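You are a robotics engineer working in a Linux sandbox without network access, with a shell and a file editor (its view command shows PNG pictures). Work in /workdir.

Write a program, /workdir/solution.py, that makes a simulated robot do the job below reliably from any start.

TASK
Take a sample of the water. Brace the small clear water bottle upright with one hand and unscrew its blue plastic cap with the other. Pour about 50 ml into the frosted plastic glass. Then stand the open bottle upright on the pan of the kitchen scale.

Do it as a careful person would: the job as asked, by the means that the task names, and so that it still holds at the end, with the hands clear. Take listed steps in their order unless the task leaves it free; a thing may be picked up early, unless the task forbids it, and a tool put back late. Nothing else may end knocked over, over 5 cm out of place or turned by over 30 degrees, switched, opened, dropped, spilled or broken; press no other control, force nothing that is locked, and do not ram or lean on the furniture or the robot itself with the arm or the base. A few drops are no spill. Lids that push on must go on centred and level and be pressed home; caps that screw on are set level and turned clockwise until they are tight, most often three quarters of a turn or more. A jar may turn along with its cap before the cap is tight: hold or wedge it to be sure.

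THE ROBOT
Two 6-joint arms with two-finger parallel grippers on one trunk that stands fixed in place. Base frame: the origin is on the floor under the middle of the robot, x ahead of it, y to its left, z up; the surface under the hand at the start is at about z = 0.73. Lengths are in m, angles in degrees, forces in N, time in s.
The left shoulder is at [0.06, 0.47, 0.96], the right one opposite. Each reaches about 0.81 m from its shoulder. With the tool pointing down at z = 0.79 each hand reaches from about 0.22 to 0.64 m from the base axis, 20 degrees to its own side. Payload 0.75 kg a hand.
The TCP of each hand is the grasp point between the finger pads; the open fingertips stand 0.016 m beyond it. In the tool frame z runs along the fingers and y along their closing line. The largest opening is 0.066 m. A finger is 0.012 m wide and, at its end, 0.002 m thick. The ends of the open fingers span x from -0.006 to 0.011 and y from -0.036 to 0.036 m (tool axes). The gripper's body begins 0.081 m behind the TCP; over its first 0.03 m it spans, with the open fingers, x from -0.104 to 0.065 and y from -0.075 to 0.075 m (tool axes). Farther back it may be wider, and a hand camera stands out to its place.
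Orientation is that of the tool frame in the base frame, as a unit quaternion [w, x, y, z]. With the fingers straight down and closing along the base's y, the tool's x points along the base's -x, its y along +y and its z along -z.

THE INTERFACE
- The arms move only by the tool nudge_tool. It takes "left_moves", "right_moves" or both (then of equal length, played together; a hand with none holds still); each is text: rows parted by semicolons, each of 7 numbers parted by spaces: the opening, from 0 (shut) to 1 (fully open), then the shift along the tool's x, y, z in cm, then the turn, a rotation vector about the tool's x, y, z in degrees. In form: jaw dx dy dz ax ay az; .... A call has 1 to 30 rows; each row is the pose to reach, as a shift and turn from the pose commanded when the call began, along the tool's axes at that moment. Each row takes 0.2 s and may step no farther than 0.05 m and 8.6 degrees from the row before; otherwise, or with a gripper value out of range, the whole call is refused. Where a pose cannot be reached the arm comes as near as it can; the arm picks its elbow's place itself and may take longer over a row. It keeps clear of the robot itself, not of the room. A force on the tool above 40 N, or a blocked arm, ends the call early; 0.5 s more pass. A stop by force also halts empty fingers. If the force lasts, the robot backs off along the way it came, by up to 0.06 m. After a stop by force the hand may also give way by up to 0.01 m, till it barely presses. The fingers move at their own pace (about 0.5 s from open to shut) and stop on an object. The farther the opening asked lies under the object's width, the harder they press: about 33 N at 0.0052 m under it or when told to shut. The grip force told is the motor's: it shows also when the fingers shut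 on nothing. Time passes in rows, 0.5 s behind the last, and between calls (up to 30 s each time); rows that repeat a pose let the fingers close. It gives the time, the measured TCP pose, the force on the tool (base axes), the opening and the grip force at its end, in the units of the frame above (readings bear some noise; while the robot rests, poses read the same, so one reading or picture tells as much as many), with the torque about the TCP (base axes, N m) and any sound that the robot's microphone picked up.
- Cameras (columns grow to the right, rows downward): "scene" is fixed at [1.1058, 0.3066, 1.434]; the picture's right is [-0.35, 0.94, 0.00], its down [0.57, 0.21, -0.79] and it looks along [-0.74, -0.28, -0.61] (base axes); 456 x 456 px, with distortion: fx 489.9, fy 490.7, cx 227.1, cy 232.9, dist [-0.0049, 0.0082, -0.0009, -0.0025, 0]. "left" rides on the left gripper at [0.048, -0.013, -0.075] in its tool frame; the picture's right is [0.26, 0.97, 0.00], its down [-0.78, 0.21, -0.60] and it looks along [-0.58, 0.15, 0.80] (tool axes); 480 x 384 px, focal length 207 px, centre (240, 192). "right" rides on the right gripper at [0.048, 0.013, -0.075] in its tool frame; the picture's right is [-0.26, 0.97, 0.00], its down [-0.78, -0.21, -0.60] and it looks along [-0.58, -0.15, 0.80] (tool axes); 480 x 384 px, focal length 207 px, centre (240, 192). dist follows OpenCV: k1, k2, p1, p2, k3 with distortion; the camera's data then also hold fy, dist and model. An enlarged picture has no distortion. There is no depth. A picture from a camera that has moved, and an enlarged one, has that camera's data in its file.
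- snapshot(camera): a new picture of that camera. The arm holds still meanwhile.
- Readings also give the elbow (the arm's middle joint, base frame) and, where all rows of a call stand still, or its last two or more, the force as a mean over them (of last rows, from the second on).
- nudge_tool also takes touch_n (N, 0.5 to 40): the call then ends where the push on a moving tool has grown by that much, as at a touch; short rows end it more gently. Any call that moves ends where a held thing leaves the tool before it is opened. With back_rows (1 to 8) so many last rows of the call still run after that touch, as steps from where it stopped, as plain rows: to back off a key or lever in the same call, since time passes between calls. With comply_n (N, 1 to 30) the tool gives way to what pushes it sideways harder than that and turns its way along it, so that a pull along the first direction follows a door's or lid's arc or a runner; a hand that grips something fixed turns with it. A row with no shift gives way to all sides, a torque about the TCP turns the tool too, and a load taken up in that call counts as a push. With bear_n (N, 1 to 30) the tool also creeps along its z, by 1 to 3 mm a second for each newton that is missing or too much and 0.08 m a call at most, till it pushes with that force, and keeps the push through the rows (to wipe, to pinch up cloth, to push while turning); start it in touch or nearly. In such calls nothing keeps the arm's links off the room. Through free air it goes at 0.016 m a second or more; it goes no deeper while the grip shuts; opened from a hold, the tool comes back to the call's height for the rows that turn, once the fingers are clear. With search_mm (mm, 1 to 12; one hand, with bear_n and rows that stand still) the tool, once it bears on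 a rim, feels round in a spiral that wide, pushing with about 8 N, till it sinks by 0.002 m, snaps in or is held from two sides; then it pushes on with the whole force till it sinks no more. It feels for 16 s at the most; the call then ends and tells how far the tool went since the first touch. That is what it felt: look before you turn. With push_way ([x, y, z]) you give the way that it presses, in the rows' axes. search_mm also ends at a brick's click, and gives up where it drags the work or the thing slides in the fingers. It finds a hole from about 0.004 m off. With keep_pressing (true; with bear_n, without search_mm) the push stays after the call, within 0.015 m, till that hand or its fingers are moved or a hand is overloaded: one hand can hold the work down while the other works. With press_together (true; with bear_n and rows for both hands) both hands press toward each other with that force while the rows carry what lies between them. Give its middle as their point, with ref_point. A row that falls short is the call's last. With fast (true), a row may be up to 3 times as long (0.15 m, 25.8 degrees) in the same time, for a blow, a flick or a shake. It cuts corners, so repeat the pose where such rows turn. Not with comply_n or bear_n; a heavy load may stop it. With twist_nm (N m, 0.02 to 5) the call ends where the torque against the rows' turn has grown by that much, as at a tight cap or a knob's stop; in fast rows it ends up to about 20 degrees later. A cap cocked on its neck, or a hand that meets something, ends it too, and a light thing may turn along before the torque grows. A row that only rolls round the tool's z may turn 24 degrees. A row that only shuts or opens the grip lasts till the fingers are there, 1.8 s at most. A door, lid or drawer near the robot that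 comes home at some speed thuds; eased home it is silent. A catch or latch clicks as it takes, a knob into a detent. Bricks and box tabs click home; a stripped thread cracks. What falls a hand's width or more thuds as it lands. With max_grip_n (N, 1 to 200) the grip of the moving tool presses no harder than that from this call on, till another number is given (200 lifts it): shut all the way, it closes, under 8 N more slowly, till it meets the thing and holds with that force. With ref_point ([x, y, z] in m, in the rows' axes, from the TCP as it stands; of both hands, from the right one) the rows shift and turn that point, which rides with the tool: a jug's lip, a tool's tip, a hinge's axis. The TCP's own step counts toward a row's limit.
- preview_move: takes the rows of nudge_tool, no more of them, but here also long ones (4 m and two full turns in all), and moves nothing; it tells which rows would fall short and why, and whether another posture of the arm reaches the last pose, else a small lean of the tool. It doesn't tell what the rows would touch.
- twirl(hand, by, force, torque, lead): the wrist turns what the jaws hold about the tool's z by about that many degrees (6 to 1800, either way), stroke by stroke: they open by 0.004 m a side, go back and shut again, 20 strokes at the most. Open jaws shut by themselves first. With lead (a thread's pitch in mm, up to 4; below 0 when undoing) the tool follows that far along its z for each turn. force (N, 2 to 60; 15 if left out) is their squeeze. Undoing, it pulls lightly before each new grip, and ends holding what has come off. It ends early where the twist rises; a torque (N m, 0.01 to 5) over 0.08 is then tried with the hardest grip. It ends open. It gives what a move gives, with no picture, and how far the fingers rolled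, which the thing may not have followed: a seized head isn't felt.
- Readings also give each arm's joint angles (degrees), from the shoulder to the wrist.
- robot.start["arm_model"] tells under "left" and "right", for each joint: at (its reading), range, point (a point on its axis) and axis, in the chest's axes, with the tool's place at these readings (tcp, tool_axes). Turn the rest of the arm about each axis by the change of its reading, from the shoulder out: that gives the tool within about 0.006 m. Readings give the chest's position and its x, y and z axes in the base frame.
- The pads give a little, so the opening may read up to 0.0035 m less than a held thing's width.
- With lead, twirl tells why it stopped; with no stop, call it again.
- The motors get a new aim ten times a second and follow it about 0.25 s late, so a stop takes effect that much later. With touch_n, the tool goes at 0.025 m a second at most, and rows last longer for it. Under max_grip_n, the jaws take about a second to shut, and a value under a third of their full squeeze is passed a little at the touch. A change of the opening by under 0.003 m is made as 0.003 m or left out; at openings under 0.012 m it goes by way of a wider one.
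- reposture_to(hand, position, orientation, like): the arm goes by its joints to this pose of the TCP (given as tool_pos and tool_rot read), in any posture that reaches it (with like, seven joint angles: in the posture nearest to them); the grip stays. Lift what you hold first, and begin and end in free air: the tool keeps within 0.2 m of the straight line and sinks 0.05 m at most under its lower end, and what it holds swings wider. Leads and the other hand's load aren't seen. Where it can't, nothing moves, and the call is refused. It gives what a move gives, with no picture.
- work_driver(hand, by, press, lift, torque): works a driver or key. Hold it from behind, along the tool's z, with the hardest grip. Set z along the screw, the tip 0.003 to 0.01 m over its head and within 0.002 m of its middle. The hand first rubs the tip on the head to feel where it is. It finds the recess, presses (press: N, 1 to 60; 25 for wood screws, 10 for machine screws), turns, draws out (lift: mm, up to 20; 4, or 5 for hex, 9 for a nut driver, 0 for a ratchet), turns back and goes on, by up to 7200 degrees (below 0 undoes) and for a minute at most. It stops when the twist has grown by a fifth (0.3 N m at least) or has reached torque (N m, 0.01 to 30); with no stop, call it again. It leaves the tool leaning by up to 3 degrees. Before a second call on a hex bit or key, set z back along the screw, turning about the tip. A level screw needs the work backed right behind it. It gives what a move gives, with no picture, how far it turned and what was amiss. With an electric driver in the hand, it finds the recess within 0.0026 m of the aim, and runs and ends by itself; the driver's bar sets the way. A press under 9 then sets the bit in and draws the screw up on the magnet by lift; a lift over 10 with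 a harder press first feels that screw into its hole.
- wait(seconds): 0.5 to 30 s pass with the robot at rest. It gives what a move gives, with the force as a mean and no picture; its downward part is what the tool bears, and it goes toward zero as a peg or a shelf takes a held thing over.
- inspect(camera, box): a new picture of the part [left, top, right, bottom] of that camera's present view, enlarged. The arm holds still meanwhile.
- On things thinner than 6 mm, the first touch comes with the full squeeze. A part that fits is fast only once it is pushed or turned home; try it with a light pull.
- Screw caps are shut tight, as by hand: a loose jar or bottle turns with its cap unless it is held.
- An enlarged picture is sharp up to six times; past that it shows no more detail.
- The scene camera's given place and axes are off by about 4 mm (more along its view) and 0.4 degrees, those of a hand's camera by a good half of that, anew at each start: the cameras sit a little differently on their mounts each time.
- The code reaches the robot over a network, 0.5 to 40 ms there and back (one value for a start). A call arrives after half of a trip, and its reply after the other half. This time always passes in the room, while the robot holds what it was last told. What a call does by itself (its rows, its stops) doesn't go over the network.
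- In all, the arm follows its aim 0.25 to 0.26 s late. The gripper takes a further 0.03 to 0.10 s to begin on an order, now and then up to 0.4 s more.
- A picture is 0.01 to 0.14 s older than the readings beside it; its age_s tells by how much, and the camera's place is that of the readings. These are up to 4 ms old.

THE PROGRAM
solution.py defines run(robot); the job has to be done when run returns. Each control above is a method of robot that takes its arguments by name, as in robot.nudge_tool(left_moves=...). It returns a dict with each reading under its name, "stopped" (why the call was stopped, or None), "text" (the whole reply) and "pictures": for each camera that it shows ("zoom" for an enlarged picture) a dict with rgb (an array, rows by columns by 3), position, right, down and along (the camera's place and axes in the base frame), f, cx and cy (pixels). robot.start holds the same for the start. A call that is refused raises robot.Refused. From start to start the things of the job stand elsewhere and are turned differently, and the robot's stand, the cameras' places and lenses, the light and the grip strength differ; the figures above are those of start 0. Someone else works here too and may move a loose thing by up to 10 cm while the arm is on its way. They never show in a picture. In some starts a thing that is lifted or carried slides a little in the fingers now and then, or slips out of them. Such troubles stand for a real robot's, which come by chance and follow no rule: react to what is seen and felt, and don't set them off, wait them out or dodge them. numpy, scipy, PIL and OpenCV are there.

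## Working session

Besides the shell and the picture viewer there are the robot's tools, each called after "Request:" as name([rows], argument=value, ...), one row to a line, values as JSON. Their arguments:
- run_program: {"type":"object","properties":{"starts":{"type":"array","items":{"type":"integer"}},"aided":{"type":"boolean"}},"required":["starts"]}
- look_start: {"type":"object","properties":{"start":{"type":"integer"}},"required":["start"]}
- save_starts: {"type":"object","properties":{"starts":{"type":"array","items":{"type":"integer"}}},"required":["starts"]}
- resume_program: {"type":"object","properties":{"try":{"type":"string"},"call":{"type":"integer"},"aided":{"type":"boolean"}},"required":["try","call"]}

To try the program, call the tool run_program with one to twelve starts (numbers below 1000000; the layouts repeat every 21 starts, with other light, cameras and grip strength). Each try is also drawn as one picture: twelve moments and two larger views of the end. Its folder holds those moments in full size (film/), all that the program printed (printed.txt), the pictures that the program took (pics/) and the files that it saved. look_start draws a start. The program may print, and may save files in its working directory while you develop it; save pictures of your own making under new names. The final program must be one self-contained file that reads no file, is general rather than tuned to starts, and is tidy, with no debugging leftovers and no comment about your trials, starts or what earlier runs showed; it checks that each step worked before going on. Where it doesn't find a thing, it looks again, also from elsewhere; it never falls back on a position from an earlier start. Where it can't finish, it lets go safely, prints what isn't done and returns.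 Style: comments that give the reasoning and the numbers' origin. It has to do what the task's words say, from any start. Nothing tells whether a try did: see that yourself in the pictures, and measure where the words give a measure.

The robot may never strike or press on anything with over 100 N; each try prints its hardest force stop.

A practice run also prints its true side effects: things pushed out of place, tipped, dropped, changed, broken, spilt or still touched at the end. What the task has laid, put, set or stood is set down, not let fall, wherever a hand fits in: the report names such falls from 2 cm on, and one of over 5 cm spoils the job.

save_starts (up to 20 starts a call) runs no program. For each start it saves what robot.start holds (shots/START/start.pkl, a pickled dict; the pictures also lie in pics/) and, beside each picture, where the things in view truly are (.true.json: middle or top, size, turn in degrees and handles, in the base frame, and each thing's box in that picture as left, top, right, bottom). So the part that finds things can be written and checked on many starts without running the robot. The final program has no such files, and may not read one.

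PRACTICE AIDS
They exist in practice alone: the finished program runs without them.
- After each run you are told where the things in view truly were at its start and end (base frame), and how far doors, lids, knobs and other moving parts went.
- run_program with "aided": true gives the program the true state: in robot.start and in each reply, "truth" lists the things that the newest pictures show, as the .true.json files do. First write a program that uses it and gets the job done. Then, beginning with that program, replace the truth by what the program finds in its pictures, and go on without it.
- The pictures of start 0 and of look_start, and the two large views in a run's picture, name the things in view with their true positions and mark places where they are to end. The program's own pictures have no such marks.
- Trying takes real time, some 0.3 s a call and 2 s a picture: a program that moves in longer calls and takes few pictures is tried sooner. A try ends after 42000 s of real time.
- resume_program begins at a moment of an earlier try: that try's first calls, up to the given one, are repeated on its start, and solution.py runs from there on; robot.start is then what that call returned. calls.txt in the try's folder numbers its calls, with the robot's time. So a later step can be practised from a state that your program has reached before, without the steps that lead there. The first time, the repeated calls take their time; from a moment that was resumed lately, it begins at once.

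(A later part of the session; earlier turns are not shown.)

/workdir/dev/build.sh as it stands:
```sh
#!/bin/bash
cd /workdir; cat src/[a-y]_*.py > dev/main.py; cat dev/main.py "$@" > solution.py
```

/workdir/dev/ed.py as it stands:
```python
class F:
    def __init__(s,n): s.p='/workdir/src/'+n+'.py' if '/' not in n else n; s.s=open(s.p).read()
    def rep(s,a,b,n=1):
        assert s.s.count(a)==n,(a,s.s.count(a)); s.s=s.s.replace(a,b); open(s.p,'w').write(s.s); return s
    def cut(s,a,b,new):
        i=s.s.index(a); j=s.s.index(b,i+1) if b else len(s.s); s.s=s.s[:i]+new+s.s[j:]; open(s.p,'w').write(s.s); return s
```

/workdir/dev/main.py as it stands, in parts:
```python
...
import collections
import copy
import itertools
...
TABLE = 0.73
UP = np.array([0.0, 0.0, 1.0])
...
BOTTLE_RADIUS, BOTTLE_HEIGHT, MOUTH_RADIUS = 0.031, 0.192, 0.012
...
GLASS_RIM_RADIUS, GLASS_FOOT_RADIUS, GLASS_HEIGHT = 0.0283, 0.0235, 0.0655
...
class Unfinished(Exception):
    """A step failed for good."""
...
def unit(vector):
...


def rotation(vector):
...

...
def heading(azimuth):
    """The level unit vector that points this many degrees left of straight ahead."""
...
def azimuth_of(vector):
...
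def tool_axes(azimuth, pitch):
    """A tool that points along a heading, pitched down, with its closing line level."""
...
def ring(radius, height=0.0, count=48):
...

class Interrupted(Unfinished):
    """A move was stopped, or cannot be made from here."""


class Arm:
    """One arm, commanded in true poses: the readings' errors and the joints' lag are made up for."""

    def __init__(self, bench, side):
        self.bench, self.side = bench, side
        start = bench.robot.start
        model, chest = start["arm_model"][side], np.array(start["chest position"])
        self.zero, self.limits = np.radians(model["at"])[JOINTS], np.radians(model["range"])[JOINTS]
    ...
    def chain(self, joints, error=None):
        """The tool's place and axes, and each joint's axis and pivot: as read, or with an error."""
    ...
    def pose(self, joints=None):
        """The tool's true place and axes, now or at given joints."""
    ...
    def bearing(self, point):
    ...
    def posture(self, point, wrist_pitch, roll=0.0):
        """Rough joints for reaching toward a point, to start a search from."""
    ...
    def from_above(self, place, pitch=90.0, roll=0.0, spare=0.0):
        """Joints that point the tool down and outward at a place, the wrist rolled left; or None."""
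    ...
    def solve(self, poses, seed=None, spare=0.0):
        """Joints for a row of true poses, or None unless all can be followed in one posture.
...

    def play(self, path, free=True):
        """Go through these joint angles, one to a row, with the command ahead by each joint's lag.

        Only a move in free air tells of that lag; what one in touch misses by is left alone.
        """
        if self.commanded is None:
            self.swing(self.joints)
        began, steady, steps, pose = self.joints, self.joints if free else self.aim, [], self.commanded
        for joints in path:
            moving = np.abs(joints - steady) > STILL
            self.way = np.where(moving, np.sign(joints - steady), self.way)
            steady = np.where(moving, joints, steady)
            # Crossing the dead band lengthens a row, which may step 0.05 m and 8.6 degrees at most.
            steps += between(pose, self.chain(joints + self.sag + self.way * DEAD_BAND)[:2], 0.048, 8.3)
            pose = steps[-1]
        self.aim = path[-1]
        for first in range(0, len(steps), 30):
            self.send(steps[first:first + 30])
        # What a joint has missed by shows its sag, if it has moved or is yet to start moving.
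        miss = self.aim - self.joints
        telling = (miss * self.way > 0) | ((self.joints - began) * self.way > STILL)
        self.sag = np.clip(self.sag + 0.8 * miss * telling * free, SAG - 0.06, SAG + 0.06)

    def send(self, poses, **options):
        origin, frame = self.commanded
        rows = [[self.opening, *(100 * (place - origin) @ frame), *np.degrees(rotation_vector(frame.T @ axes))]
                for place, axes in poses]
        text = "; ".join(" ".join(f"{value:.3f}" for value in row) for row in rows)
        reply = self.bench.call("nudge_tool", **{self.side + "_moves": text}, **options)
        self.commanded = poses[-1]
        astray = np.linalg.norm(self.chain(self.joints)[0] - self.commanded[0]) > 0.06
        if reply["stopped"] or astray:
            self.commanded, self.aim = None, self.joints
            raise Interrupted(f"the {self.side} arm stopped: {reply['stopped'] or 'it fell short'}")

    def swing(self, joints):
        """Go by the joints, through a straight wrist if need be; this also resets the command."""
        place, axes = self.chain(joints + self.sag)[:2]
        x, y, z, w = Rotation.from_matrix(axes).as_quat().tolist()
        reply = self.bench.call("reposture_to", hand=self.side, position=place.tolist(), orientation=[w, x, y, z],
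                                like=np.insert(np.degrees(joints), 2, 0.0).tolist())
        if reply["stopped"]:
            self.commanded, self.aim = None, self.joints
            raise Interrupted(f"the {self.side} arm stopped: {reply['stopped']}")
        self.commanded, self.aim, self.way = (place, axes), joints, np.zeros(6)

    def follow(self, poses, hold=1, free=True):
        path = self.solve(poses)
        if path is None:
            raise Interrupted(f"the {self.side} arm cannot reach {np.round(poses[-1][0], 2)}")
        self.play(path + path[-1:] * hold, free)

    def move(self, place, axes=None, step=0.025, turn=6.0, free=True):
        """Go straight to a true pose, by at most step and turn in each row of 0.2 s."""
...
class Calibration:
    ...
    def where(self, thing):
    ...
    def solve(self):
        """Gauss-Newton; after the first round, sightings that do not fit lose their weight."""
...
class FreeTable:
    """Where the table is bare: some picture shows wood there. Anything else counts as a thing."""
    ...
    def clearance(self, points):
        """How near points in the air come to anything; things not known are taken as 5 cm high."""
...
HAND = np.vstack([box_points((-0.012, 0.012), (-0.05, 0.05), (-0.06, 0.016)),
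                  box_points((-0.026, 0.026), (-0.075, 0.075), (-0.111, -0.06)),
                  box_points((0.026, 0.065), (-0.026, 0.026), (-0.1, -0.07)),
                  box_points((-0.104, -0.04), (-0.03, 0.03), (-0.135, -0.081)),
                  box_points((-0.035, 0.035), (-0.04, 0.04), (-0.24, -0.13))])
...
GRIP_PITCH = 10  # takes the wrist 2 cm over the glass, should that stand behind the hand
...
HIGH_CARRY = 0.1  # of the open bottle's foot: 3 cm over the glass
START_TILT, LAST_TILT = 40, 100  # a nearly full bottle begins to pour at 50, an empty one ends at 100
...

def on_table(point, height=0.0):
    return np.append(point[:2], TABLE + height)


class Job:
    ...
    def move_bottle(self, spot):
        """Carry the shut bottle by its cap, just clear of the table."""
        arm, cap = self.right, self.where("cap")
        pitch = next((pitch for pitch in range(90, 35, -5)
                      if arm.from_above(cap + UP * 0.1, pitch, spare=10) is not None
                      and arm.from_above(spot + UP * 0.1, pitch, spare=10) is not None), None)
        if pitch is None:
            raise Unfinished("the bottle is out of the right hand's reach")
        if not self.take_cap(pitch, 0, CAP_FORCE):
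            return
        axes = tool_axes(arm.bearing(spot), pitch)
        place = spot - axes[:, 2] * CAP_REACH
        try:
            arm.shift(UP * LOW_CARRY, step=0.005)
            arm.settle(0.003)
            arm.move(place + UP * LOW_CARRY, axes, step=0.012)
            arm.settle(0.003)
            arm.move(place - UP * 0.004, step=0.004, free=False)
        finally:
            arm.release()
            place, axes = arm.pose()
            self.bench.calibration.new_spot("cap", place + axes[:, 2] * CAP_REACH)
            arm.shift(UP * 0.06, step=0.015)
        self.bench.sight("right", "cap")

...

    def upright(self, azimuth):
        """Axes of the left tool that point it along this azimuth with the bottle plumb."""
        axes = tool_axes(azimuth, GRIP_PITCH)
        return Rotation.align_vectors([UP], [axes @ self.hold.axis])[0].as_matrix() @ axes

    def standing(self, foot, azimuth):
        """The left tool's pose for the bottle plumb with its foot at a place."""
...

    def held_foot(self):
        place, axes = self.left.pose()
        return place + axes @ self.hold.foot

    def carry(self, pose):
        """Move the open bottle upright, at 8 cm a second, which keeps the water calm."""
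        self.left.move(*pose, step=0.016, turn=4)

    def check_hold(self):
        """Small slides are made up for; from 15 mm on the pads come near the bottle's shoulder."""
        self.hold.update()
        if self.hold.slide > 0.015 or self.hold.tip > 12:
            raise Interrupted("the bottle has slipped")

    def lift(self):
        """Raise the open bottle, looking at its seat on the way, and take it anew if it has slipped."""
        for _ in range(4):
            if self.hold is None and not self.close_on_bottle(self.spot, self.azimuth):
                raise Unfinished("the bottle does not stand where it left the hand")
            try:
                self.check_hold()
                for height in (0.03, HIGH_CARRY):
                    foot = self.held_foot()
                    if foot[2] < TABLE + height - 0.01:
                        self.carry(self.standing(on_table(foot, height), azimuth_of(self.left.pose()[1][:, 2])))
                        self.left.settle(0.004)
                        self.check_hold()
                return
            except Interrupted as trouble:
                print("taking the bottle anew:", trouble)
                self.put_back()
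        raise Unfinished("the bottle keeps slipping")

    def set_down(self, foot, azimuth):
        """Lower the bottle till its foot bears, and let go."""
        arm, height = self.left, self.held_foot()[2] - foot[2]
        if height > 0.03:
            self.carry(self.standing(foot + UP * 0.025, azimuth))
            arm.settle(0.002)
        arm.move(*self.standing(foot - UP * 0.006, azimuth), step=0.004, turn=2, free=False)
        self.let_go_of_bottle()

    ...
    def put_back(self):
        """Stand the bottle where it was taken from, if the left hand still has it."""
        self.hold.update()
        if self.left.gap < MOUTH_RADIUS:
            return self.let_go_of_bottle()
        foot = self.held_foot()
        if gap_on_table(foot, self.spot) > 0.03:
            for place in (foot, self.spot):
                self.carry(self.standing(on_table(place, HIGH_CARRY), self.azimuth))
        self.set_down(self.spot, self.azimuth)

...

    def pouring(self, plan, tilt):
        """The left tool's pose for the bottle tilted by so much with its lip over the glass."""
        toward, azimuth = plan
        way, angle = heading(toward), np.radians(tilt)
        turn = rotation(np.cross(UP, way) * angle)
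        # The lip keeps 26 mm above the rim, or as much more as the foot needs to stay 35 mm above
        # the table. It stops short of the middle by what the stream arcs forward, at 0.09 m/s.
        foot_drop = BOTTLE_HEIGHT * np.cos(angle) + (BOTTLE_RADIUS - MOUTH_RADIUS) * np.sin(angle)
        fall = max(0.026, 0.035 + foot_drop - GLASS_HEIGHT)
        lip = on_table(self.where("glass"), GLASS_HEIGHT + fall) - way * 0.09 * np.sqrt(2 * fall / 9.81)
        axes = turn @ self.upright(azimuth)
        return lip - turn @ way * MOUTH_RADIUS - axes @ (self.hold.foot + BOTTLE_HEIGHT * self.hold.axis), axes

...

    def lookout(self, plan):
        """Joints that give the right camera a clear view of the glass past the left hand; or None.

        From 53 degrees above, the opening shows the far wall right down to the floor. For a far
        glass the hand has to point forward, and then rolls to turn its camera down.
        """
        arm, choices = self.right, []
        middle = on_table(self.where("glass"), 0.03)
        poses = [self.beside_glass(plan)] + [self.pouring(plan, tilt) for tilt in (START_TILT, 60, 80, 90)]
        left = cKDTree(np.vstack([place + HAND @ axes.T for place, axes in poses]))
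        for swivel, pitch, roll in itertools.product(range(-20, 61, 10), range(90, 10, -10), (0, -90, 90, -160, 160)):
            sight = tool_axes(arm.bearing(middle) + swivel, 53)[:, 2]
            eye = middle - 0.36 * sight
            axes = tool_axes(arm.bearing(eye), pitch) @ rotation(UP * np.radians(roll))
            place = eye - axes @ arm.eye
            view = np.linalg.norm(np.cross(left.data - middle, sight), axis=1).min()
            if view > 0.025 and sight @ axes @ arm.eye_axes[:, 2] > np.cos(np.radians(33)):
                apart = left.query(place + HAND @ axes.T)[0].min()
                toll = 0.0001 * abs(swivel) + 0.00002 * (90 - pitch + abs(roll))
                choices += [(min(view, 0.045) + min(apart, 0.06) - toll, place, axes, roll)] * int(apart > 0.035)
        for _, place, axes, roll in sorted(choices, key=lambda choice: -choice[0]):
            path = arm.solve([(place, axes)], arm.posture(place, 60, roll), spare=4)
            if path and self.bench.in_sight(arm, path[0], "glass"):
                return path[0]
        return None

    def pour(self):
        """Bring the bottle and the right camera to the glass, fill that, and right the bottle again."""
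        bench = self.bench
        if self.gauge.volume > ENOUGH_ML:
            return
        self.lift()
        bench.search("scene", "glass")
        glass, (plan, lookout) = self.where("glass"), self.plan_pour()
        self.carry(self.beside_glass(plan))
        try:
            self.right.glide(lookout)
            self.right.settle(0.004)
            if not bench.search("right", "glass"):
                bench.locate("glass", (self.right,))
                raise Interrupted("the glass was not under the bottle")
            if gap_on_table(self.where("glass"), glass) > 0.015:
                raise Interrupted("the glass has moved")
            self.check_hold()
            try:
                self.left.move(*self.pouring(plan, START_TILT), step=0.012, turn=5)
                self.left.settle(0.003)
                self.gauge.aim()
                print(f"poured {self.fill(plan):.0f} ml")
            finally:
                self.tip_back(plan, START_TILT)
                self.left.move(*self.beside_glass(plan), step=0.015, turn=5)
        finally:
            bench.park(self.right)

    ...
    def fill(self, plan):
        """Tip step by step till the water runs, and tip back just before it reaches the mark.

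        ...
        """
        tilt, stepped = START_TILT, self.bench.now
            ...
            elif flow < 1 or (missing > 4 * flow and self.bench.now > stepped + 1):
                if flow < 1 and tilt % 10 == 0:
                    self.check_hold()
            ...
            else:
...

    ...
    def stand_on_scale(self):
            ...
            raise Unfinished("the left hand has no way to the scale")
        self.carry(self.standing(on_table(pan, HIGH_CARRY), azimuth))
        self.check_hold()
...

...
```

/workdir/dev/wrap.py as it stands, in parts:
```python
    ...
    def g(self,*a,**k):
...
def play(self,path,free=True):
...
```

```bash
cd /workdir && python3 - <<'E'
import sys; sys.path.insert(0,'dev')
from ed import F
A=F('c_arm')
A.rep('''class Interrupted(Unfinished):
    """A move was stopped, or cannot be made from here."""
''','''class Interrupted(Unfinished):
    """A step was cut short and may be begun again."""


class Overloaded(Interrupted):
    """A move was stopped by the force reading."""


class Unreachable(Interrupted):
    """A move cannot be made from here."""
''')
A.rep('''    def play(self, path, free=True):
        """Go through''','''    def play(self, path, free=True):
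        """Go through these joint angles, and take a stopped move through free air up again.

        Near full stretch the joints' friction alone can read as the 40 N that stop a move.
        """
        for _ in range(2 if free else 0):
            try:
                return self.steer(path, free)
            except Overloaded:
                rest = [self.joints] + path[np.argmin(np.abs(path - self.joints).max(axis=1)):]
                path = [joints for a, b in zip(rest, rest[1:]) for joints in ((a + b) / 2, b)]  # at half the speed
        self.steer(path, free)

    def steer(self, path, free):
        """Go through''')
A.cut('        astray = np.linalg.norm','    def swing','''        # Under load and at full reach the tool trails by up to 7 cm; more means that rows were dropped.
        self.check(reply["stopped"] or np.linalg.norm(self.chain(self.joints)[0] - poses[-1][0]) > 0.1 and "it fell short")

    def check(self, stopped):
        if stopped:
            self.commanded, self.aim = None, self.joints
            raise (Overloaded if "force" in stopped else Interrupted)(f"the {self.side} arm stopped: {stopped}")

''')
A.rep('''        if reply["stopped"]:
            self.commanded, self.aim = None, self.joints
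            raise Interrupted(f"the {self.side} arm stopped: {reply['stopped']}")
''','''        self.check(reply["stopped"])
''')
A.rep('''        self.check(reply["stopped"] or np.linalg.norm(self.chain(self.joints)[0] - poses[-1][0]) > 0.1 and "it fell short")
''','''        astray = np.linalg.norm(self.chain(self.joints)[0] - poses[-1][0]) > 0.1
        self.check(reply["stopped"] or ("it fell short" if astray else None))
''')
A.rep('raise Interrupted(f"the {self.side} arm cannot reach','raise Unreachable(f"the {self.side} arm cannot reach')
J=F('g_job')
J.cut('        pitch = next((pitch for','        if pitch is None','''        # A leaning hand reaches farther; it leans enough to keep the elbow well bent, if it can.
        pitch = next((pitch for spare, flattest in ((35, 55), (10, 40)) for pitch in range(90, flattest - 1, -5)
                      if all(arm.from_above(end + UP * 0.1, pitch, spare=spare) is not None for end in (cap, spot))),
                     None)
''')
J.cut('    def upright(','    def held_foot','''    def standing(self, foot, azimuth, plumb=1.0):
        """The left tool's pose for the bottle's foot at a place, with this share of its lean taken out."""
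        axes = tool_axes(azimuth, GRIP_PITCH)
        axes = rotation(plumb * Rotation.align_vectors([UP], [axes @ self.hold.axis])[0].as_rotvec()) @ axes
        return foot - axes @ self.hold.foot, axes

''')
J.cut('    def carry(','    def check_hold','''    def carry(self, foot, azimuth, step=0.016, free=True):
        """Move the open bottle, as plumb as the wrist can make it. At 8 cm a second the water stays calm."""
        for plumb in (1.0, 0.7, 0.4):
            with contextlib.suppress(Unreachable):
                return self.left.move(*self.standing(foot, azimuth, plumb), step=step, turn=4, free=free)
        self.left.move(*self.standing(foot, azimuth, 0.0), step=step, turn=4, free=free)

''')
J.rep('self.hold.tip > 12','self.hold.tip > 10')
J.rep('self.carry(self.standing(on_table(foot, height), azimuth_of(self.left.pose()[1][:, 2])))','self.carry(on_table(foot, height), azimuth_of(self.left.pose()[1][:, 2]))')
J.rep('self.carry(self.standing(foot + UP * 0.025, azimuth))','self.carry(foot + UP * 0.025, azimuth)')
J.rep('arm.move(*self.standing(foot - UP * 0.006, azimuth), step=0.004, turn=2, free=False)','self.carry(foot - UP * 0.006, azimuth, step=0.004, free=False)')
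J.rep('self.carry(self.standing(on_table(place, HIGH_CARRY), self.azimuth))','self.carry(on_table(place, HIGH_CARRY), self.azimuth)')
J.rep('self.carry(self.standing(on_table(pan, HIGH_CARRY), azimuth))','self.carry(on_table(pan, HIGH_CARRY), azimuth)')
J.rep('self.carry(self.beside_glass(plan))','self.carry(*self.beside_glass(plan))')
J.rep('self.left.move(*self.beside_glass(plan), step=0.015, turn=5)','self.carry(*self.beside_glass(plan))')
J.rep('poses = [self.beside_glass(plan)] + [self.pouring','poses = [self.standing(*self.beside_glass(plan))] + [self.pouring')
J.rep('tilt % 10 == 0','tilt % 4 == 0')
J.cut('    def pouring(','    def lookout','''    def load(self):
        """Points of the left hand and round the held bottle's foot, in the tool's axes."""
        return np.vstack([HAND, self.hold.foot + ring(BOTTLE_RADIUS, count=16) @ self.standing(UP, 0.0)[1]])

    def pouring(self, plan, tilt):
        """The left tool's pose for the bottle tilted by so much with its lip over the glass."""
        way = heading(plan.toward)
        turn = rotation(np.cross(UP, way) * np.radians(tilt))
        axes = turn @ self.standing(UP, plan.azimuth)[1]
        lip = axes @ (self.hold.foot + BOTTLE_HEIGHT * self.hold.axis) + turn @ way * MOUTH_RADIUS
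        # The lip keeps 26 mm above the rim, or as much more as keeps hand and foot above the plan's
        # floor. It stops short of the middle by what the stream arcs forward, at 0.09 m/s.
        fall = max(0.026, plan.floor + lip[2] - (self.load() @ axes[2]).min() - GLASS_HEIGHT)
        return on_table(self.where("glass"), GLASS_HEIGHT + fall) - way * 0.09 * np.sqrt(2 * fall / 9.81) - lip, axes

    def beside_glass(self, plan):
        """The foot's place and the tool's azimuth from which the bottle is tipped."""
        return on_table(self.where("glass"), HIGH_CARRY) - 0.075 * heading(plan.toward), plan.azimuth

    def plan_pour(self):
        """A way to pour that clears everything with the lip low, and the right arm's joints to watch it.

        The bottle tips to the hand's right, by a roll of the wrist, and lies on the lower finger.
        Tipping it forward as well raises the gripper's rail, but only the pads' friction holds it that
        way, and from about 30 degrees on it would swivel between them.
        """
        table, glass, load, choices = FreeTable(self.bench), self.where("glass"), self.load(), []
        for swivel, forward, floor in itertools.product(range(-36, 61, 12), (0, 12), (0.033, 0.048, 0.065)):
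            azimuth = self.left.bearing(glass) + swivel
            plan = Plan(azimuth - 90 + forward, azimuth, floor)
            poses = [self.pouring(plan, tilt) for tilt in (START_TILT, 55, 70, 85, LAST_TILT)]
            room = min(table.clearance(place + load @ axes.T) for place, axes in poses)
            if room > 0.012:
                toll = 0.3 * poses[3][0][2] + 0.00005 * abs(swivel) + 0.0002 * forward
                choices.append((min(room, 0.015) - toll, plan, [self.standing(*self.beside_glass(plan))] + poses))
        for _, plan, poses in sorted(choices, key=lambda choice: -choice[0]):
            if self.left.solve(poses, self.left.posture(glass, -50), spare=8):
                lookout = self.lookout(plan)
                if lookout is not None:
                    return plan, lookout
        raise Unfinished("the hands cannot pour and watch where the glass stands")

''')
J.rep('''

def on_table(''','''
# A pour: the azimuth that the bottle tips toward, the tool's before it tips, and the least height of both.
Plan = collections.namedtuple("Plan", "toward azimuth floor")


def on_table(''')
F('a_head').rep('import copy','import contextlib\nimport copy')
T=F('/workdir/dev/t13.py')
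T.cut("    w=0; g=",None,'''    g=j.where('glass'); p,ax=j.right.pose(q); eye=p+ax@j.right.eye; mid=np.append(g[:2],TABLE+.03)
    poses=[j.pouring(plan,t) for t in(60,70,80,90)]; lips=[(a+b@(j.hold.foot+.192*j.hold.axis))[2]-.012-g[2] for a,b in poses]
    ql=np.degrees(j.left.solve([j.standing(*j.beside_glass(plan))]+poses,j.left.posture(g,-50)))
    print(s,g[:2],'az %.0f sw %.0f fw %.0f floor %.3f'%(plan[1],plan[1]-j.left.bearing(g),plan[0]-plan[1]+90,plan[2]),'fall',np.round(np.array(lips)*1000),'L',ql[-1].round(),'view %.0f'%(azimuth_of(g-eye)-plan[0]-180),np.degrees(q).round(),'los %.3f'%min(np.linalg.norm(np.cross(a+HAND@b.T-mid,unit(mid-eye)),axis=1).min() for a,b in poses),'%.1fs'%(time.time()-t))
''')
E
dev/build.sh dev/wrap.py; python3 dev/t13.py
```

```text
0 [0.501 0.269] az -25 sw 0 fw 12 floor 0.065 fall [110.  82.  65.  51.] L [ 20.  31. 133.  20. -63. -98.] view -28 [58. 48. 39.  4. 54. 84.] los 0.046 0.4s
1 [0.492 0.242] az -28 sw 0 fw 12 floor 0.065 fall [110.  82.  65.  51.] L [ 24.  31. 132.  20. -62. -98.] view -25 [57. 43. 45.  3. 62. 84.] los 0.049 0.3s
2 [0.393 0.204] az -75 sw -36 fw 0 floor 0.033 fall [78. 61. 47. 31.] L [ 11.  46. 117. -55. -80. -76.] view 48 [62. 50. 26.  0. 94. -1.] los 0.062 0.2s
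3 [0.376 0.169] az -80 sw -36 fw 0 floor 0.048 fall [93. 76. 62. 45.] L [ 17.  44. 116. -55. -78. -73.] view 53 [62. 43. 41. -0. 96. -1.] los 0.071 0.2s
4 [0.452 0.172] az -37 sw 0 fw 12 floor 0.065 fall [110.  82.  65.  51.] L [ 33.  32. 131.  20. -62. -98.] view -6 [57. 50. 25.  0. 94. -1.] los 0.065 0.3s
5 [0.394 0.16 ] az -43 sw 0 fw 12 floor 0.033 fall [78. 50. 33. 26.] L [ 39.  35. 137.  19. -71. -95.] view 3 [61. 42. 43.  0. 95. -1.] los 0.065 0.2s
6 [0.387 0.165] az -55 sw -12 fw 12 floor 0.033 fall [78. 50. 33. 26.] L [ 30.  35. 136.  -3. -70. -92.] view 16 [62. 43. 40.  0. 97. -1.] los 0.069 0.2s
7 [0.357 0.   ] az -58 sw 0 fw 12 floor 0.033 fall [78. 50. 33. 26.] L [  55.   41.  116.   23.  -56. -101.] view 13 [56.  7. 98. -0. 75. -2.] los 0.069 0.2s
8 [0.464 0.132] az -52 sw -12 fw 12 floor 0.033 fall [78. 50. 33. 26.] L [ 30.  40. 120.   1. -57. -92.] view 6 [ 55.  47.  33.   0. 100.  -1.] los 0.067 0.2s
9 [0.348 0.144] az -61 sw -12 fw 12 floor 0.033 fall [78. 50. 33. 26.] L [ 35.  35. 139.  -3. -72. -92.] view 23 [64. 32. 60.  0. 88. -1.] los 0.070 0.2s
10 [0.353 0.18 ] az -69 sw -24 fw 12 floor 0.033 fall [78. 50. 33. 26.] L [ 23.  35. 138. -24. -72. -89.] view 32 [65. 42. 42.  0. 96. -1.] los 0.070 0.2s
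11 [0.441 0.177] az -38 sw 0 fw 12 floor 0.065 fall [110.  82.  65.  51.] L [ 33.  31. 134.  20. -63. -97.] view -5 [58. 51. 25.  0. 95. -1.] los 0.066 0.2s
12 [0.362 0.029] az -56 sw 0 fw 12 floor 0.033 fall [78. 50. 33. 26.] L [  52.   39.  121.   22.  -59. -100.] view 12 [57. 12. 91. -0. 77. -2.] los 0.069 0.2s
13 [0.419 0.054] az -61 sw -12 fw 12 floor 0.033 fall [78. 50. 33. 26.] L [ 40.  41. 114.   1. -54. -93.] view 15 [54. 23. 75. -0. 82. -2.] los 0.069 0.2s
14 [0.36  0.031] az -68 sw -12 fw 12 floor 0.033 fall [78. 50. 33. 26.] L [ 46.  40. 118.   1. -56. -92.] view 25 [57. 13. 90. -0. 77. -2.] los 0.070 0.2s
15 [0.326 0.076] az -68 sw -12 fw 12 floor 0.033 fall [78. 50. 33. 26.] L [ 44.  36. 131.  -1. -65. -92.] view 30 [62. 17. 84. -0. 79. -2.] los 0.070 0.2s
16 [0.365 0.202] az -65 sw -24 fw 12 floor 0.065 fall [110.  82.  65.  51.] L [ 18.  29. 140. -26. -68. -87.] view 29 [64. 44. 37.  0. 89. -1.] los 0.086 0.2s
17 [0.455 0.156] az -14 sw 24 fw 12 floor 0.033 fall [78. 50. 33. 26.] L [  50.   38.  124.   62.  -69. -108.] view -20 [ 59.  35.  55.  -1.  80. -85.] los 0.048 0.3s
18 [0.395 0.131] az -81 sw -36 fw 12 floor 0.033 fall [78. 50. 33. 26.] L [ 24.  40. 117. -41. -60. -77.] view 40 [59. 35. 56. -0. 90. -2.] los 0.071 0.2s
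19 [ 0.452 -0.067] az -54 sw 0 fw 12 floor 0.033 fall [78. 50. 33. 26.] L [  52.   52.   87.   31.  -41. -112.] view -2 [44.  9. 96.  0. 75. -2.] los 0.062 0.2s
20 [0.462 0.113] az -42 sw 0 fw 12 floor 0.033 fall [78. 50. 33. 26.] L [  39.   39.  120.   22.  -59. -100.] view -5 [54. 40. 46. -0. 94. -1.] los 0.060 0.2s
```

```bash
cd /workdir && python3 - <<'E'
import sys; sys.path.insert(0,'dev')
from ed import F
J=F('g_job')
J.rep('''        for _, place, axes, roll in sorted(choices, key=lambda choice: -choice[0]):
            path = arm.solve([(place, axes)], arm.posture(place, 60, roll), spare=4)
''','''        for spare, (_, place, axes, roll) in itertools.product((30, 4), sorted(choices, key=lambda choice: -choice[0])):
            path = arm.solve([(place, axes)], arm.posture(place, 60, roll), spare)
''')
E
dev/build.sh dev/wrap.py; python3 dev/t13.py | cut -d']' -f1,4- ; grep -E "GAUGE|REST" runs/020_start12/log.txt | tail -32 | cut -c1-120; grep HELD runs/020_start12/log.txt | cut -c1-150
```

```text
0 [0.501 0.269] view -8 [  59.   40.   56.   -3.   44. -156.] los 0.063 0.4s
1 [0.492 0.242] view -25 [57. 43. 45.  3. 62. 84.] los 0.049 0.4s
2 [0.393 0.204] view 48 [62. 40. 45.  0. 75. -1.] los 0.062 0.2s
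3 [0.376 0.169] view 53 [62. 36. 52.  0. 82. -1.] los 0.071 0.2s
4 [0.452 0.172] view -6 [57. 40. 44.  1. 76. -2.] los 0.065 0.3s
5 [0.394 0.16 ] view 3 [61. 35. 54.  0. 81. -1.] los 0.065 0.2s
6 [0.387 0.165] view 16 [61. 36. 52.  0. 82. -1.] los 0.069 0.2s
7 [0.357 0.   ] view 13 [56.  7. 98. -0. 75. -2.] los 0.069 0.2s
8 [0.464 0.132] view 6 [55. 39. 47.  0. 84. -1.] los 0.067 0.2s
9 [0.348 0.144] view 23 [64. 32. 60.  0. 88. -1.] los 0.070 0.2s
10 [0.353 0.18 ] view 32 [65. 35. 53.  0. 82. -1.] los 0.070 0.2s
11 [0.441 0.177] view -5 [58. 40. 44.  0. 76. -1.] los 0.066 0.2s
12 [0.362 0.029] view 12 [57. 12. 91. -0. 77. -2.] los 0.069 0.2s
13 [0.419 0.054] view 15 [54. 23. 75. -0. 82. -2.] los 0.069 0.2s
14 [0.36  0.031] view 25 [57. 13. 90. -0. 77. -2.] los 0.070 0.2s
15 [0.326 0.076] view 30 [62. 17. 84. -0. 79. -2.] los 0.070 0.2s
16 [0.365 0.202] view 29 [64. 36. 51.  1. 73. -2.] los 0.086 0.2s
17 [0.455 0.156] view -20 [ 59.  35.  55.  -1.  80. -85.] los 0.048 0.3s
18 [0.395 0.131] view 40 [59. 35. 56. -0. 90. -2.] los 0.071 0.2s
19 [ 0.452 -0.067] view -2 [44.  9. 96.  0. 75. -2.] los 0.062 0.2s
20 [0.462 0.113] view -5 [54. 40. 46. -0. 94. -1.] los 0.060 0.2s
GAUGE #203 t=220.92 tilt 86.3 V 18.8 run 1 fit 21.2 flow 18.9
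GAUGE #204 t=221.07 tilt 86.3 V 20.3 run 1 fit 22.8 flow 17.4
GAUGE #205 t=221.21 tilt 86.3 V 28.0 run 1 fit 26.7 flow 19.0
GAUGE #206 t=221.36 tilt 86.3 V 19.5 run 1 fit 26.3 flow 15.8
GAUGE #207 t=221.51 tilt 86.3 V 26.3 run 1 fit 28.2 flow 15.3
GAUGE #208 t=221.66 tilt 86.3 V 24.6 run 1 fit 27.6 flow 11.7
GAUGE #209 t=221.80 tilt 86.3 V 28.0 run 1 fit 28.4 flow 10.4
GAUGE #210 t=221.95 tilt 86.3 V 24.6 run 1 fit 28.0 flow 8.2
GAUGE #211 t=222.10 tilt 86.3 V 31.4 run 1 fit 30.1 flow 9.0
GAUGE #212 t=222.25 tilt 86.3 V 28.0 run 1 fit 30.9 flow 9.0
GAUGE #213 t=222.39 tilt 86.3 V 31.4 run 1 fit 31.1 flow 7.1
GAUGE #214 t=222.54 tilt 86.3 V 29.7 run 1 fit 31.2 flow 5.9
GAUGE #215 t=222.69 tilt 86.3 V 33.9 run 1 fit 32.4 flow 5.9
GAUGE #216 t=222.83 tilt 86.3 V 35.6 run 1 fit 35.0 flow 8.4
GAUGE #217 t=222.98 tilt 86.3 V 33.9 run 1 fit 35.0 flow 6.7
GAUGE #218 t=223.13 tilt 86.3 V 36.4 run 0 fit 36.6 flow 7.6
GAUGE #219 t=223.28 tilt 86.3 V 35.6 run 0 fit 37.0 flow 6.8
GAUGE #220 t=223.43 tilt 86.3 V 37.3 run 1 fit 38.1 flow 7.1
GAUGE #221 t=223.57 tilt 86.3 V 37.3 run 1 fit 38.1 flow 5.7
GAUGE #222 t=223.72 tilt 86.3 V 39.0 run 1 fit 39.4 flow 6.5
GAUGE #223 t=223.86 tilt 86.3 V 38.1 run 0 fit 39.4 flow 5.3
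GAUGE #224 t=224.01 tilt 86.3 V 42.5 run 1 fit 41.1 flow 6.1
GAUGE #225 t=224.16 tilt 86.3 V 39.8 run 0 fit 40.9 flow 4.7
GAUGE #226 t=224.30 tilt 86.3 V 40.7 run 0 fit 41.4 flow 4.6
GAUGE #227 t=224.45 tilt 86.3 V 40.7 run 0 fit 42.0 flow 4.7
GAUGE #228 t=224.59 tilt 86.3 V 42.5 run 0 fit 42.5 flow 4.4
GAUGE #229 t=224.74 tilt 86.3 V 41.6 run 0 fit 42.8 flow 4.2
GAUGE #230 t=224.89 tilt 86.3 V 42.5 run 0 fit 43.0 flow 3.6
GAUGE #231 t=225.04 tilt 86.3 V 44.3 run 0 fit 43.8 flow 3.8
GAUGE #232 t=225.19 tilt 86.3 V 47.0 run 0 fit 45.1 flow 4.4
GAUGE #233 t=225.33 tilt 86.3 V 49.7 run 1 fit 47.3 flow 5.8
REST 49.7 [49.7 49.7 49.7] after [47.3  5.8] lag 0.42 tilt 86.3
HELD # 130 gap 0.0508 marks 407 change [0.1 0.1] [ 1.1 -0. ] true-believed in tool [ 0.3  0.9 -1.8] tilt 1 believed 0.9
HELD # 133 gap 0.0508 marks 407 change [-0.2  0.1] [0.1 0. ] true-believed in tool [ 0.7  1.1 -2.3] tilt 1 believed 0.8
HELD # 137 gap 0.0508 marks 407 change [-0.1  0.1] [0.3 0.1] true-believed in tool [ 0.8  2.1 -2.5] tilt 1 believed 0.3
HELD # 142 gap 0.0508 marks 407 change [0. 0.] [0.4 0.1] true-believed in tool [ 1.4  3.1 -0.2] tilt 1 believed 0.4
HELD # 147 gap 0.0508 marks 407 change [0.1 0. ] [ 0.5 -0. ] true-believed in tool [ 2.3  2.8 -0.3] tilt 40 believed 39.9
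HELD # 158 gap 0.0508 marks 407 change [0.2 0. ] [0.7 0. ] true-believed in tool [ 2.3  2.2 -0. ] tilt 50 believed 50.2
HELD # 169 gap 0.0508 marks 407 change [0.2 0. ] [0.7 0.1] true-believed in tool [1.2 2.5 0.6] tilt 60 believed 60.2
HELD # 180 gap 0.0508 marks 407 change [0.4 0. ] [1.1 0. ] true-believed in tool [1.6 2.8 0.5] tilt 70 believed 70.3
HELD # 191 gap 0.0508 marks 407 change [0.4 0.1] [1.2 0. ] true-believed in tool [1.8 2.1 0.2] tilt 79 believed 80.2
HELD # 242 gap 0.0508 marks 407 change [0.1 0.1] [ 0.4 -0. ] true-believed in tool [ 0.9  3.6 -0.4] tilt 1 believed 0.9
HELD # 245 gap 0.0508 marks 407 change [-0. -0.] [ 0.1 -0. ] true-believed in tool [1.6 1.8 0.6] tilt 1 believed 0.3
```

```bash
cd /workdir && ls && wc -l src/*.py && cat dev/build.sh && cat src/a_head.py src/c_arm.py
```

```text
dev
pics
runs
shots
solution.py
src
start0
   87 src/a_head.py
  246 src/b_see.py
  224 src/c_arm.py
  145 src/d_cal.py
  220 src/e_bench.py
  153 src/f_water.py
  542 src/g_job.py
 1617 total
#!/bin/bash
cd /workdir; cat src/[a-y]_*.py > dev/main.py; cat dev/main.py "$@" > solution.py
"""Take a water sample: open the bottle, pour 50 ml into the glass, stand the bottle on the scale.

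The left hand braces, pours and sets down, because only it reaches both the glass and the scale.
The right hand unscrews the cap and then lends its camera to watch the water rise. Lengths are in
m, volumes in ml, and angles in degrees except for joint angles and rotation vectors (radians).
"""
import collections
import contextlib
import copy
import itertools
import time

import cv2
import numpy as np
from scipy.optimize import least_squares
from scipy.spatial import cKDTree
from scipy.spatial.transform import Rotation

SAMPLE_ML = 50.0
TABLE = 0.73
UP = np.array([0.0, 0.0, 1.0])

# Sizes of the things, measured on the things themselves; heights count from each one's foot.
BOTTLE_RADIUS, BOTTLE_HEIGHT, MOUTH_RADIUS = 0.031, 0.192, 0.012
CAP_RADIUS, CAP_HEIGHT, CAP_MIDDLE = 0.015, 0.0155, 0.188
LABEL_RADIUS, LABEL_HEIGHT, LABEL_MIDDLE = 0.0306, 0.054, 0.101
GLASS_RIM_RADIUS, GLASS_FOOT_RADIUS, GLASS_HEIGHT = 0.0283, 0.0235, 0.0655
SCALE_WIDTH, SCALE_LENGTH, SCALE_HEIGHT = 0.17, 0.22, 0.018
PAN_SHIFT = 0.018  # the pan's middle lies this far from the scale's, away from the display

# The level at which each thing is sighted: the cap's middle, the glass's rim, the scale's top.
LEVEL = {"cap": TABLE + CAP_MIDDLE, "glass": TABLE + GLASS_HEIGHT, "scale": TABLE + SCALE_HEIGHT}

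# Middle and half size of the stretch of table that the hands can reach.
REACH_MIDDLE, REACH_HALF = np.array([0.5, 0.0]), np.array([0.33, 0.55])


class Unfinished(Exception):
    """A step failed for good."""


# ---------------------------------------------------------------------------------- geometry

def unit(vector):
    return vector / np.linalg.norm(vector, axis=-1, keepdims=True)


def rotation(vector):
    return cv2.Rodrigues(np.asarray(vector, float))[0]


def rotation_vector(matrix):
    return Rotation.from_matrix(matrix).as_rotvec()


def heading(azimuth):
    """The level unit vector that points this many degrees left of straight ahead."""
    return np.array([np.cos(np.radians(azimuth)), np.sin(np.radians(azimuth)), 0.0])


def azimuth_of(vector):
    return np.degrees(np.arctan2(vector[1], vector[0]))


def tool_axes(azimuth, pitch):
    """A tool that points along a heading, pitched down, with its closing line level."""
    y = heading(azimuth + 90)
    z = heading(azimuth) * np.cos(np.radians(pitch)) - UP * np.sin(np.radians(pitch))
    return np.column_stack([np.cross(y, z), y, z])


def ring(radius, height=0.0, count=48):
    angles = np.linspace(0, 2 * np.pi, count, endpoint=False)
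    return np.column_stack([radius * np.cos(angles), radius * np.sin(angles), np.full(count, height)])


def level_grid(middle, half, height, cell):
    """Points on a level plane, indexed [along x, along y]."""
    half = np.broadcast_to(half, 2)
    x, y = (np.arange(middle[i] - half[i], middle[i] + half[i], cell) for i in (0, 1))
    return np.stack(np.broadcast_arrays(x[:, None], y[None, :], height), axis=-1)


def gap_on_table(a, b):
    return np.linalg.norm((a - b)[..., :2], axis=-1)


# ---------------------------------------------------------------------------------- the arms

JOINTS = [0, 1, 3, 4, 5, 6]  # the third of the seven joints told is a dummy
WRIST_PITCH = 4

# Friction holds a joint till its command is this far ahead (half the width of its dead band).
# These are the low ends of what the readings show, since too much would overshoot.
DEAD_BAND = np.radians([0.1, 0.9, 0.35, 0.15, 0.2, 0.15])
SAG = np.radians([0.0, -1.2, 0.0, 0.0, 0.0, 0.0])  # the middle of that band under the arm's weight
STILL = np.radians(0.12)  # a joint that is to move less than this keeps its side of the band


class Interrupted(Unfinished):
    """A step was cut short and may be begun again."""


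class Overloaded(Interrupted):
    """A move was stopped by the force reading."""


class Unreachable(Interrupted):
    """A move cannot be made from here."""


class Arm:
    """One arm, commanded in true poses: the readings' errors and the joints' lag are made up for."""

    def __init__(self, bench, side):
        self.bench, self.side = bench, side
        start = bench.robot.start
        model, chest = start["arm_model"][side], np.array(start["chest position"])
        self.zero, self.limits = np.radians(model["at"])[JOINTS], np.radians(model["range"])[JOINTS]
        self.pivots, self.spins = np.array(model["point"])[JOINTS] + chest, unit(np.array(model["axis"])[JOINTS])
        self.tcp = np.array(model["tcp"]) + chest
        self.tool = Rotation.from_matrix(np.transpose(model["tool_axes"])).as_matrix()
        self.shoulder = self.pivots[1]
        self.error = np.zeros(len(ARM_SPREAD))  # kept up to date by Calibration
        self.read(start)
        self.aim, self.sag, self.way = self.joints, SAG.copy(), np.zeros(6)
        self.commanded, self.opening = None, 1.0
        view, (place, axes) = View(start["pictures"][side]), self.chain(self.joints)[:2]
        self.eye, self.eye_axes = (view.position - place) @ axes, axes.T @ view.axes

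    def read(self, reply):
        """Take in the readings. The joints are told to 0.1 degree only; the pose refines them."""
        w, x, y, z = reply[self.side + "_tool_rot"]
        self.joints = self.inverse(np.array(reply[self.side + "_tool_pos"]),
                                   Rotation.from_quat([x, y, z, w]).as_matrix(),
                                   np.radians(reply[self.side + "_joint angles"])[JOINTS])[0]
        self.gap = reply[self.side + "_finger_gap"]

    def chain(self, joints, error=None):
        """The tool's place and axes, and each joint's axis and pivot: as read, or with an error."""
        turn, shift = np.eye(3), np.zeros(3)
        if error is not None:
            joints, turn = joints + error[:6], rotation([error[6], error[7], 0])
            shift = self.shoulder - turn @ self.shoulder + error[8:11]
        spins, pivots = np.empty((6, 3)), np.empty((6, 3))
        for i in range(6):
            spins[i], pivots[i] = turn @ self.spins[i], turn @ self.pivots[i] + shift
            turn = turn @ rotation(self.spins[i] * (joints[i] - self.zero[i]))
            shift = pivots[i] - turn @ self.pivots[i]
        return turn @ self.tcp + shift, turn @ self.tool, spins, pivots

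    def inverse(self, place, axes, joints, error=None):
        """Joints for a pose by damped least squares, and what is left over (a radian as 0.2 m)."""
        for _ in range(40):
            at, turned, spins, pivots = self.chain(joints, error)
            miss = np.append(place - at, 0.2 * cv2.Rodrigues(axes @ turned.T)[0])
            if np.linalg.norm(miss) < 3e-5:
                break
            jacobian = np.vstack([np.cross(spins, at - pivots).T, 0.2 * spins.T])
            step = jacobian.T @ np.linalg.solve(jacobian @ jacobian.T + 2e-5 * np.eye(6), miss)
            joints = np.clip(joints + step * min(1.0, 0.4 / np.abs(step).max()), *self.limits.T)
        return joints, np.linalg.norm(miss)

    def pose(self, joints=None):
        """The tool's true place and axes, now or at given joints."""
        return self.chain(self.joints if joints is None else joints, self.error)[:2]

    def bearing(self, point):
        return azimuth_of(point - self.shoulder)

    def posture(self, point, wrist_pitch, roll=0.0):
        """Rough joints for reaching toward a point, to start a search from."""
        return np.radians([self.bearing(point) * np.sign(self.spins[0, 2]), 25, 95, 0, wrist_pitch,
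                           roll * np.sign(self.spins[5] @ self.tool[:, 2])])

    def from_above(self, place, pitch=90.0, roll=0.0, spare=0.0):
        """Joints that point the tool down and outward at a place, the wrist rolled left; or None."""
        path = self.solve([(place, tool_axes(self.bearing(place), pitch))], self.posture(place, 60), spare)
        if path is None:
            return None
        _, axes, spins, _ = self.chain(path[0])
        return np.append(path[0][:5], np.radians(roll) * -np.sign(spins[5] @ axes[:, 2]))

    def solve(self, poses, seed=None, spare=0.0):
        """Joints for a row of true poses, or None unless all can be followed in one posture.

        The robot drops rows where the wrist or the elbow is nearly straight, so both keep 12
        degrees from that; spare adds to the margins when a plan has to allow for corrections.
        """
        joints, path = self.aim if seed is None else seed, []
        bent = np.sign(joints[WRIST_PITCH])
        for place, axes in poses:
            joints, miss = self.inverse(place, axes, joints, self.error)
            room = np.degrees(np.minimum(joints - self.limits[:, 0], self.limits[:, 1] - joints))
            if (miss > 5e-4 or room.min() < 3 + spare / 2 or room[2] < 12 + spare
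                    or np.degrees(joints[WRIST_PITCH]) * bent < 12 + spare):
                return None
            path.append(joints)
        return path

    def play(self, path, free=True):
        """Go through these joint angles, and take a stopped move through free air up again.

        Near full stretch the joints' friction alone can read as the 40 N that stop a move.
        """
        for _ in range(2 if free else 0):
            try:
                return self.steer(path, free)
            except Overloaded:
                rest = [self.joints] + path[np.argmin(np.abs(path - self.joints).max(axis=1)):]
                path = [joints for a, b in zip(rest, rest[1:]) for joints in ((a + b) / 2, b)]  # at half the speed
        self.steer(path, free)

    def steer(self, path, free):
        """Go through these joint angles, one to a row, with the command ahead by each joint's lag.

        Only a move in free air tells of that lag; what one in touch misses by is left alone.
        """
        if self.commanded is None:
            self.swing(self.joints)
        began, steady, steps, pose = self.joints, self.joints if free else self.aim, [], self.commanded
        for joints in path:
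            moving = np.abs(joints - steady) > STILL
            self.way = np.where(moving, np.sign(joints - steady), self.way)
            steady = np.where(moving, joints, steady)
            # Crossing the dead band lengthens a row, which may step 0.05 m and 8.6 degrees at most.
            steps += between(pose, self.chain(joints + self.sag + self.way * DEAD_BAND)[:2], 0.048, 8.3)
            pose = steps[-1]
        self.aim = path[-1]
        for first in range(0, len(steps), 30):
            self.send(steps[first:first + 30])
        # What a joint has missed by shows its sag, if it has moved or is yet to start moving.
        miss = self.aim - self.joints
        telling = (miss * self.way > 0) | ((self.joints - began) * self.way > STILL)
        self.sag = np.clip(self.sag + 0.8 * miss * telling * free, SAG - 0.06, SAG + 0.06)

    def send(self, poses, **options):
        origin, frame = self.commanded
        rows = [[self.opening, *(100 * (place - origin) @ frame), *np.degrees(rotation_vector(frame.T @ axes))]
                for place, axes in poses]
        text = "; ".join(" ".join(f"{value:.3f}" for value in row) for row in rows)
        reply = self.bench.call("nudge_tool", **{self.side + "_moves": text}, **options)
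        self.commanded = poses[-1]
        # Under load and at full reach the tool trails by up to 7 cm; more means that rows were dropped.
        astray = np.linalg.norm(self.chain(self.joints)[0] - poses[-1][0]) > 0.1
        self.check(reply["stopped"] or ("it fell short" if astray else None))

    def check(self, stopped):
        if stopped:
            self.commanded, self.aim = None, self.joints
            raise (Overloaded if "force" in stopped else Interrupted)(f"the {self.side} arm stopped: {stopped}")

    def swing(self, joints):
        """Go by the joints, through a straight wrist if need be; this also resets the command."""
        place, axes = self.chain(joints + self.sag)[:2]
        x, y, z, w = Rotation.from_matrix(axes).as_quat().tolist()
        reply = self.bench.call("reposture_to", hand=self.side, position=place.tolist(), orientation=[w, x, y, z],
                                like=np.insert(np.degrees(joints), 2, 0.0).tolist())
        self.check(reply["stopped"])
        self.commanded, self.aim, self.way = (place, axes), joints, np.zeros(6)

    def follow(self, poses, hold=1, free=True):
        path = self.solve(poses)
        if path is None:
            raise Unreachable(f"the {self.side} arm cannot reach {np.round(poses[-1][0], 2)}")
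        self.play(path + path[-1:] * hold, free)

    def move(self, place, axes=None, step=0.025, turn=6.0, free=True):
        """Go straight to a true pose, by at most step and turn in each row of 0.2 s."""
        start = self.pose(self.aim)
        self.follow(between(start, (place, start[1] if axes is None else axes), step, turn), free=free)

    def shift(self, offset, step=0.025, free=True):
        self.move(self.pose(self.aim)[0] + offset, step=step, free=free)

    def glide(self, joints):
        """Go by the joints without changing posture, which takes the tool round the shoulder."""
        count = int(np.degrees(np.abs(joints - self.aim) * [2.2, 2.2, 1.6, 1, 1, 1]).max() / 7) + 1
        self.play(list(np.linspace(self.aim, joints, count + 1)[1:]) + [joints])

    def off_aim(self):
        return self.pose()[0] - self.pose(self.aim)[0]

    def settle(self, within=0.0012):
        """Repeat the aim till the joints have come to it."""
        for _ in range(6):
            if np.linalg.norm(self.off_aim()) < within and np.abs(self.joints - self.aim).max() < 0.012:
                return
            self.play([self.aim] * 2)

    def fingers(self, opening, rows, **options):
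        """Move the fingers with the arm's command left as it is."""
        if self.commanded is None:
            self.swing(self.joints)
        self.opening = opening
        self.send([self.commanded] * rows, **options)

    def grip(self, force):
        self.fingers(0.0, 8, max_grip_n=force)  # that takes 1 s under a force limit, and may begin 0.5 s late

    def release(self):
        self.fingers(1.0, 5)


def between(start, end, step, turn):
    """Poses along the straight way from one pose to another, the last one included."""
    shift, spin = end[0] - start[0], rotation_vector(end[1] @ start[1].T)
    count = int(max(np.linalg.norm(shift) / step, np.degrees(np.linalg.norm(spin)) / turn)) + 1
    return [(start[0] + shift * k / count, rotation(spin * k / count) @ start[1]) for k in range(1, count + 1)]
```

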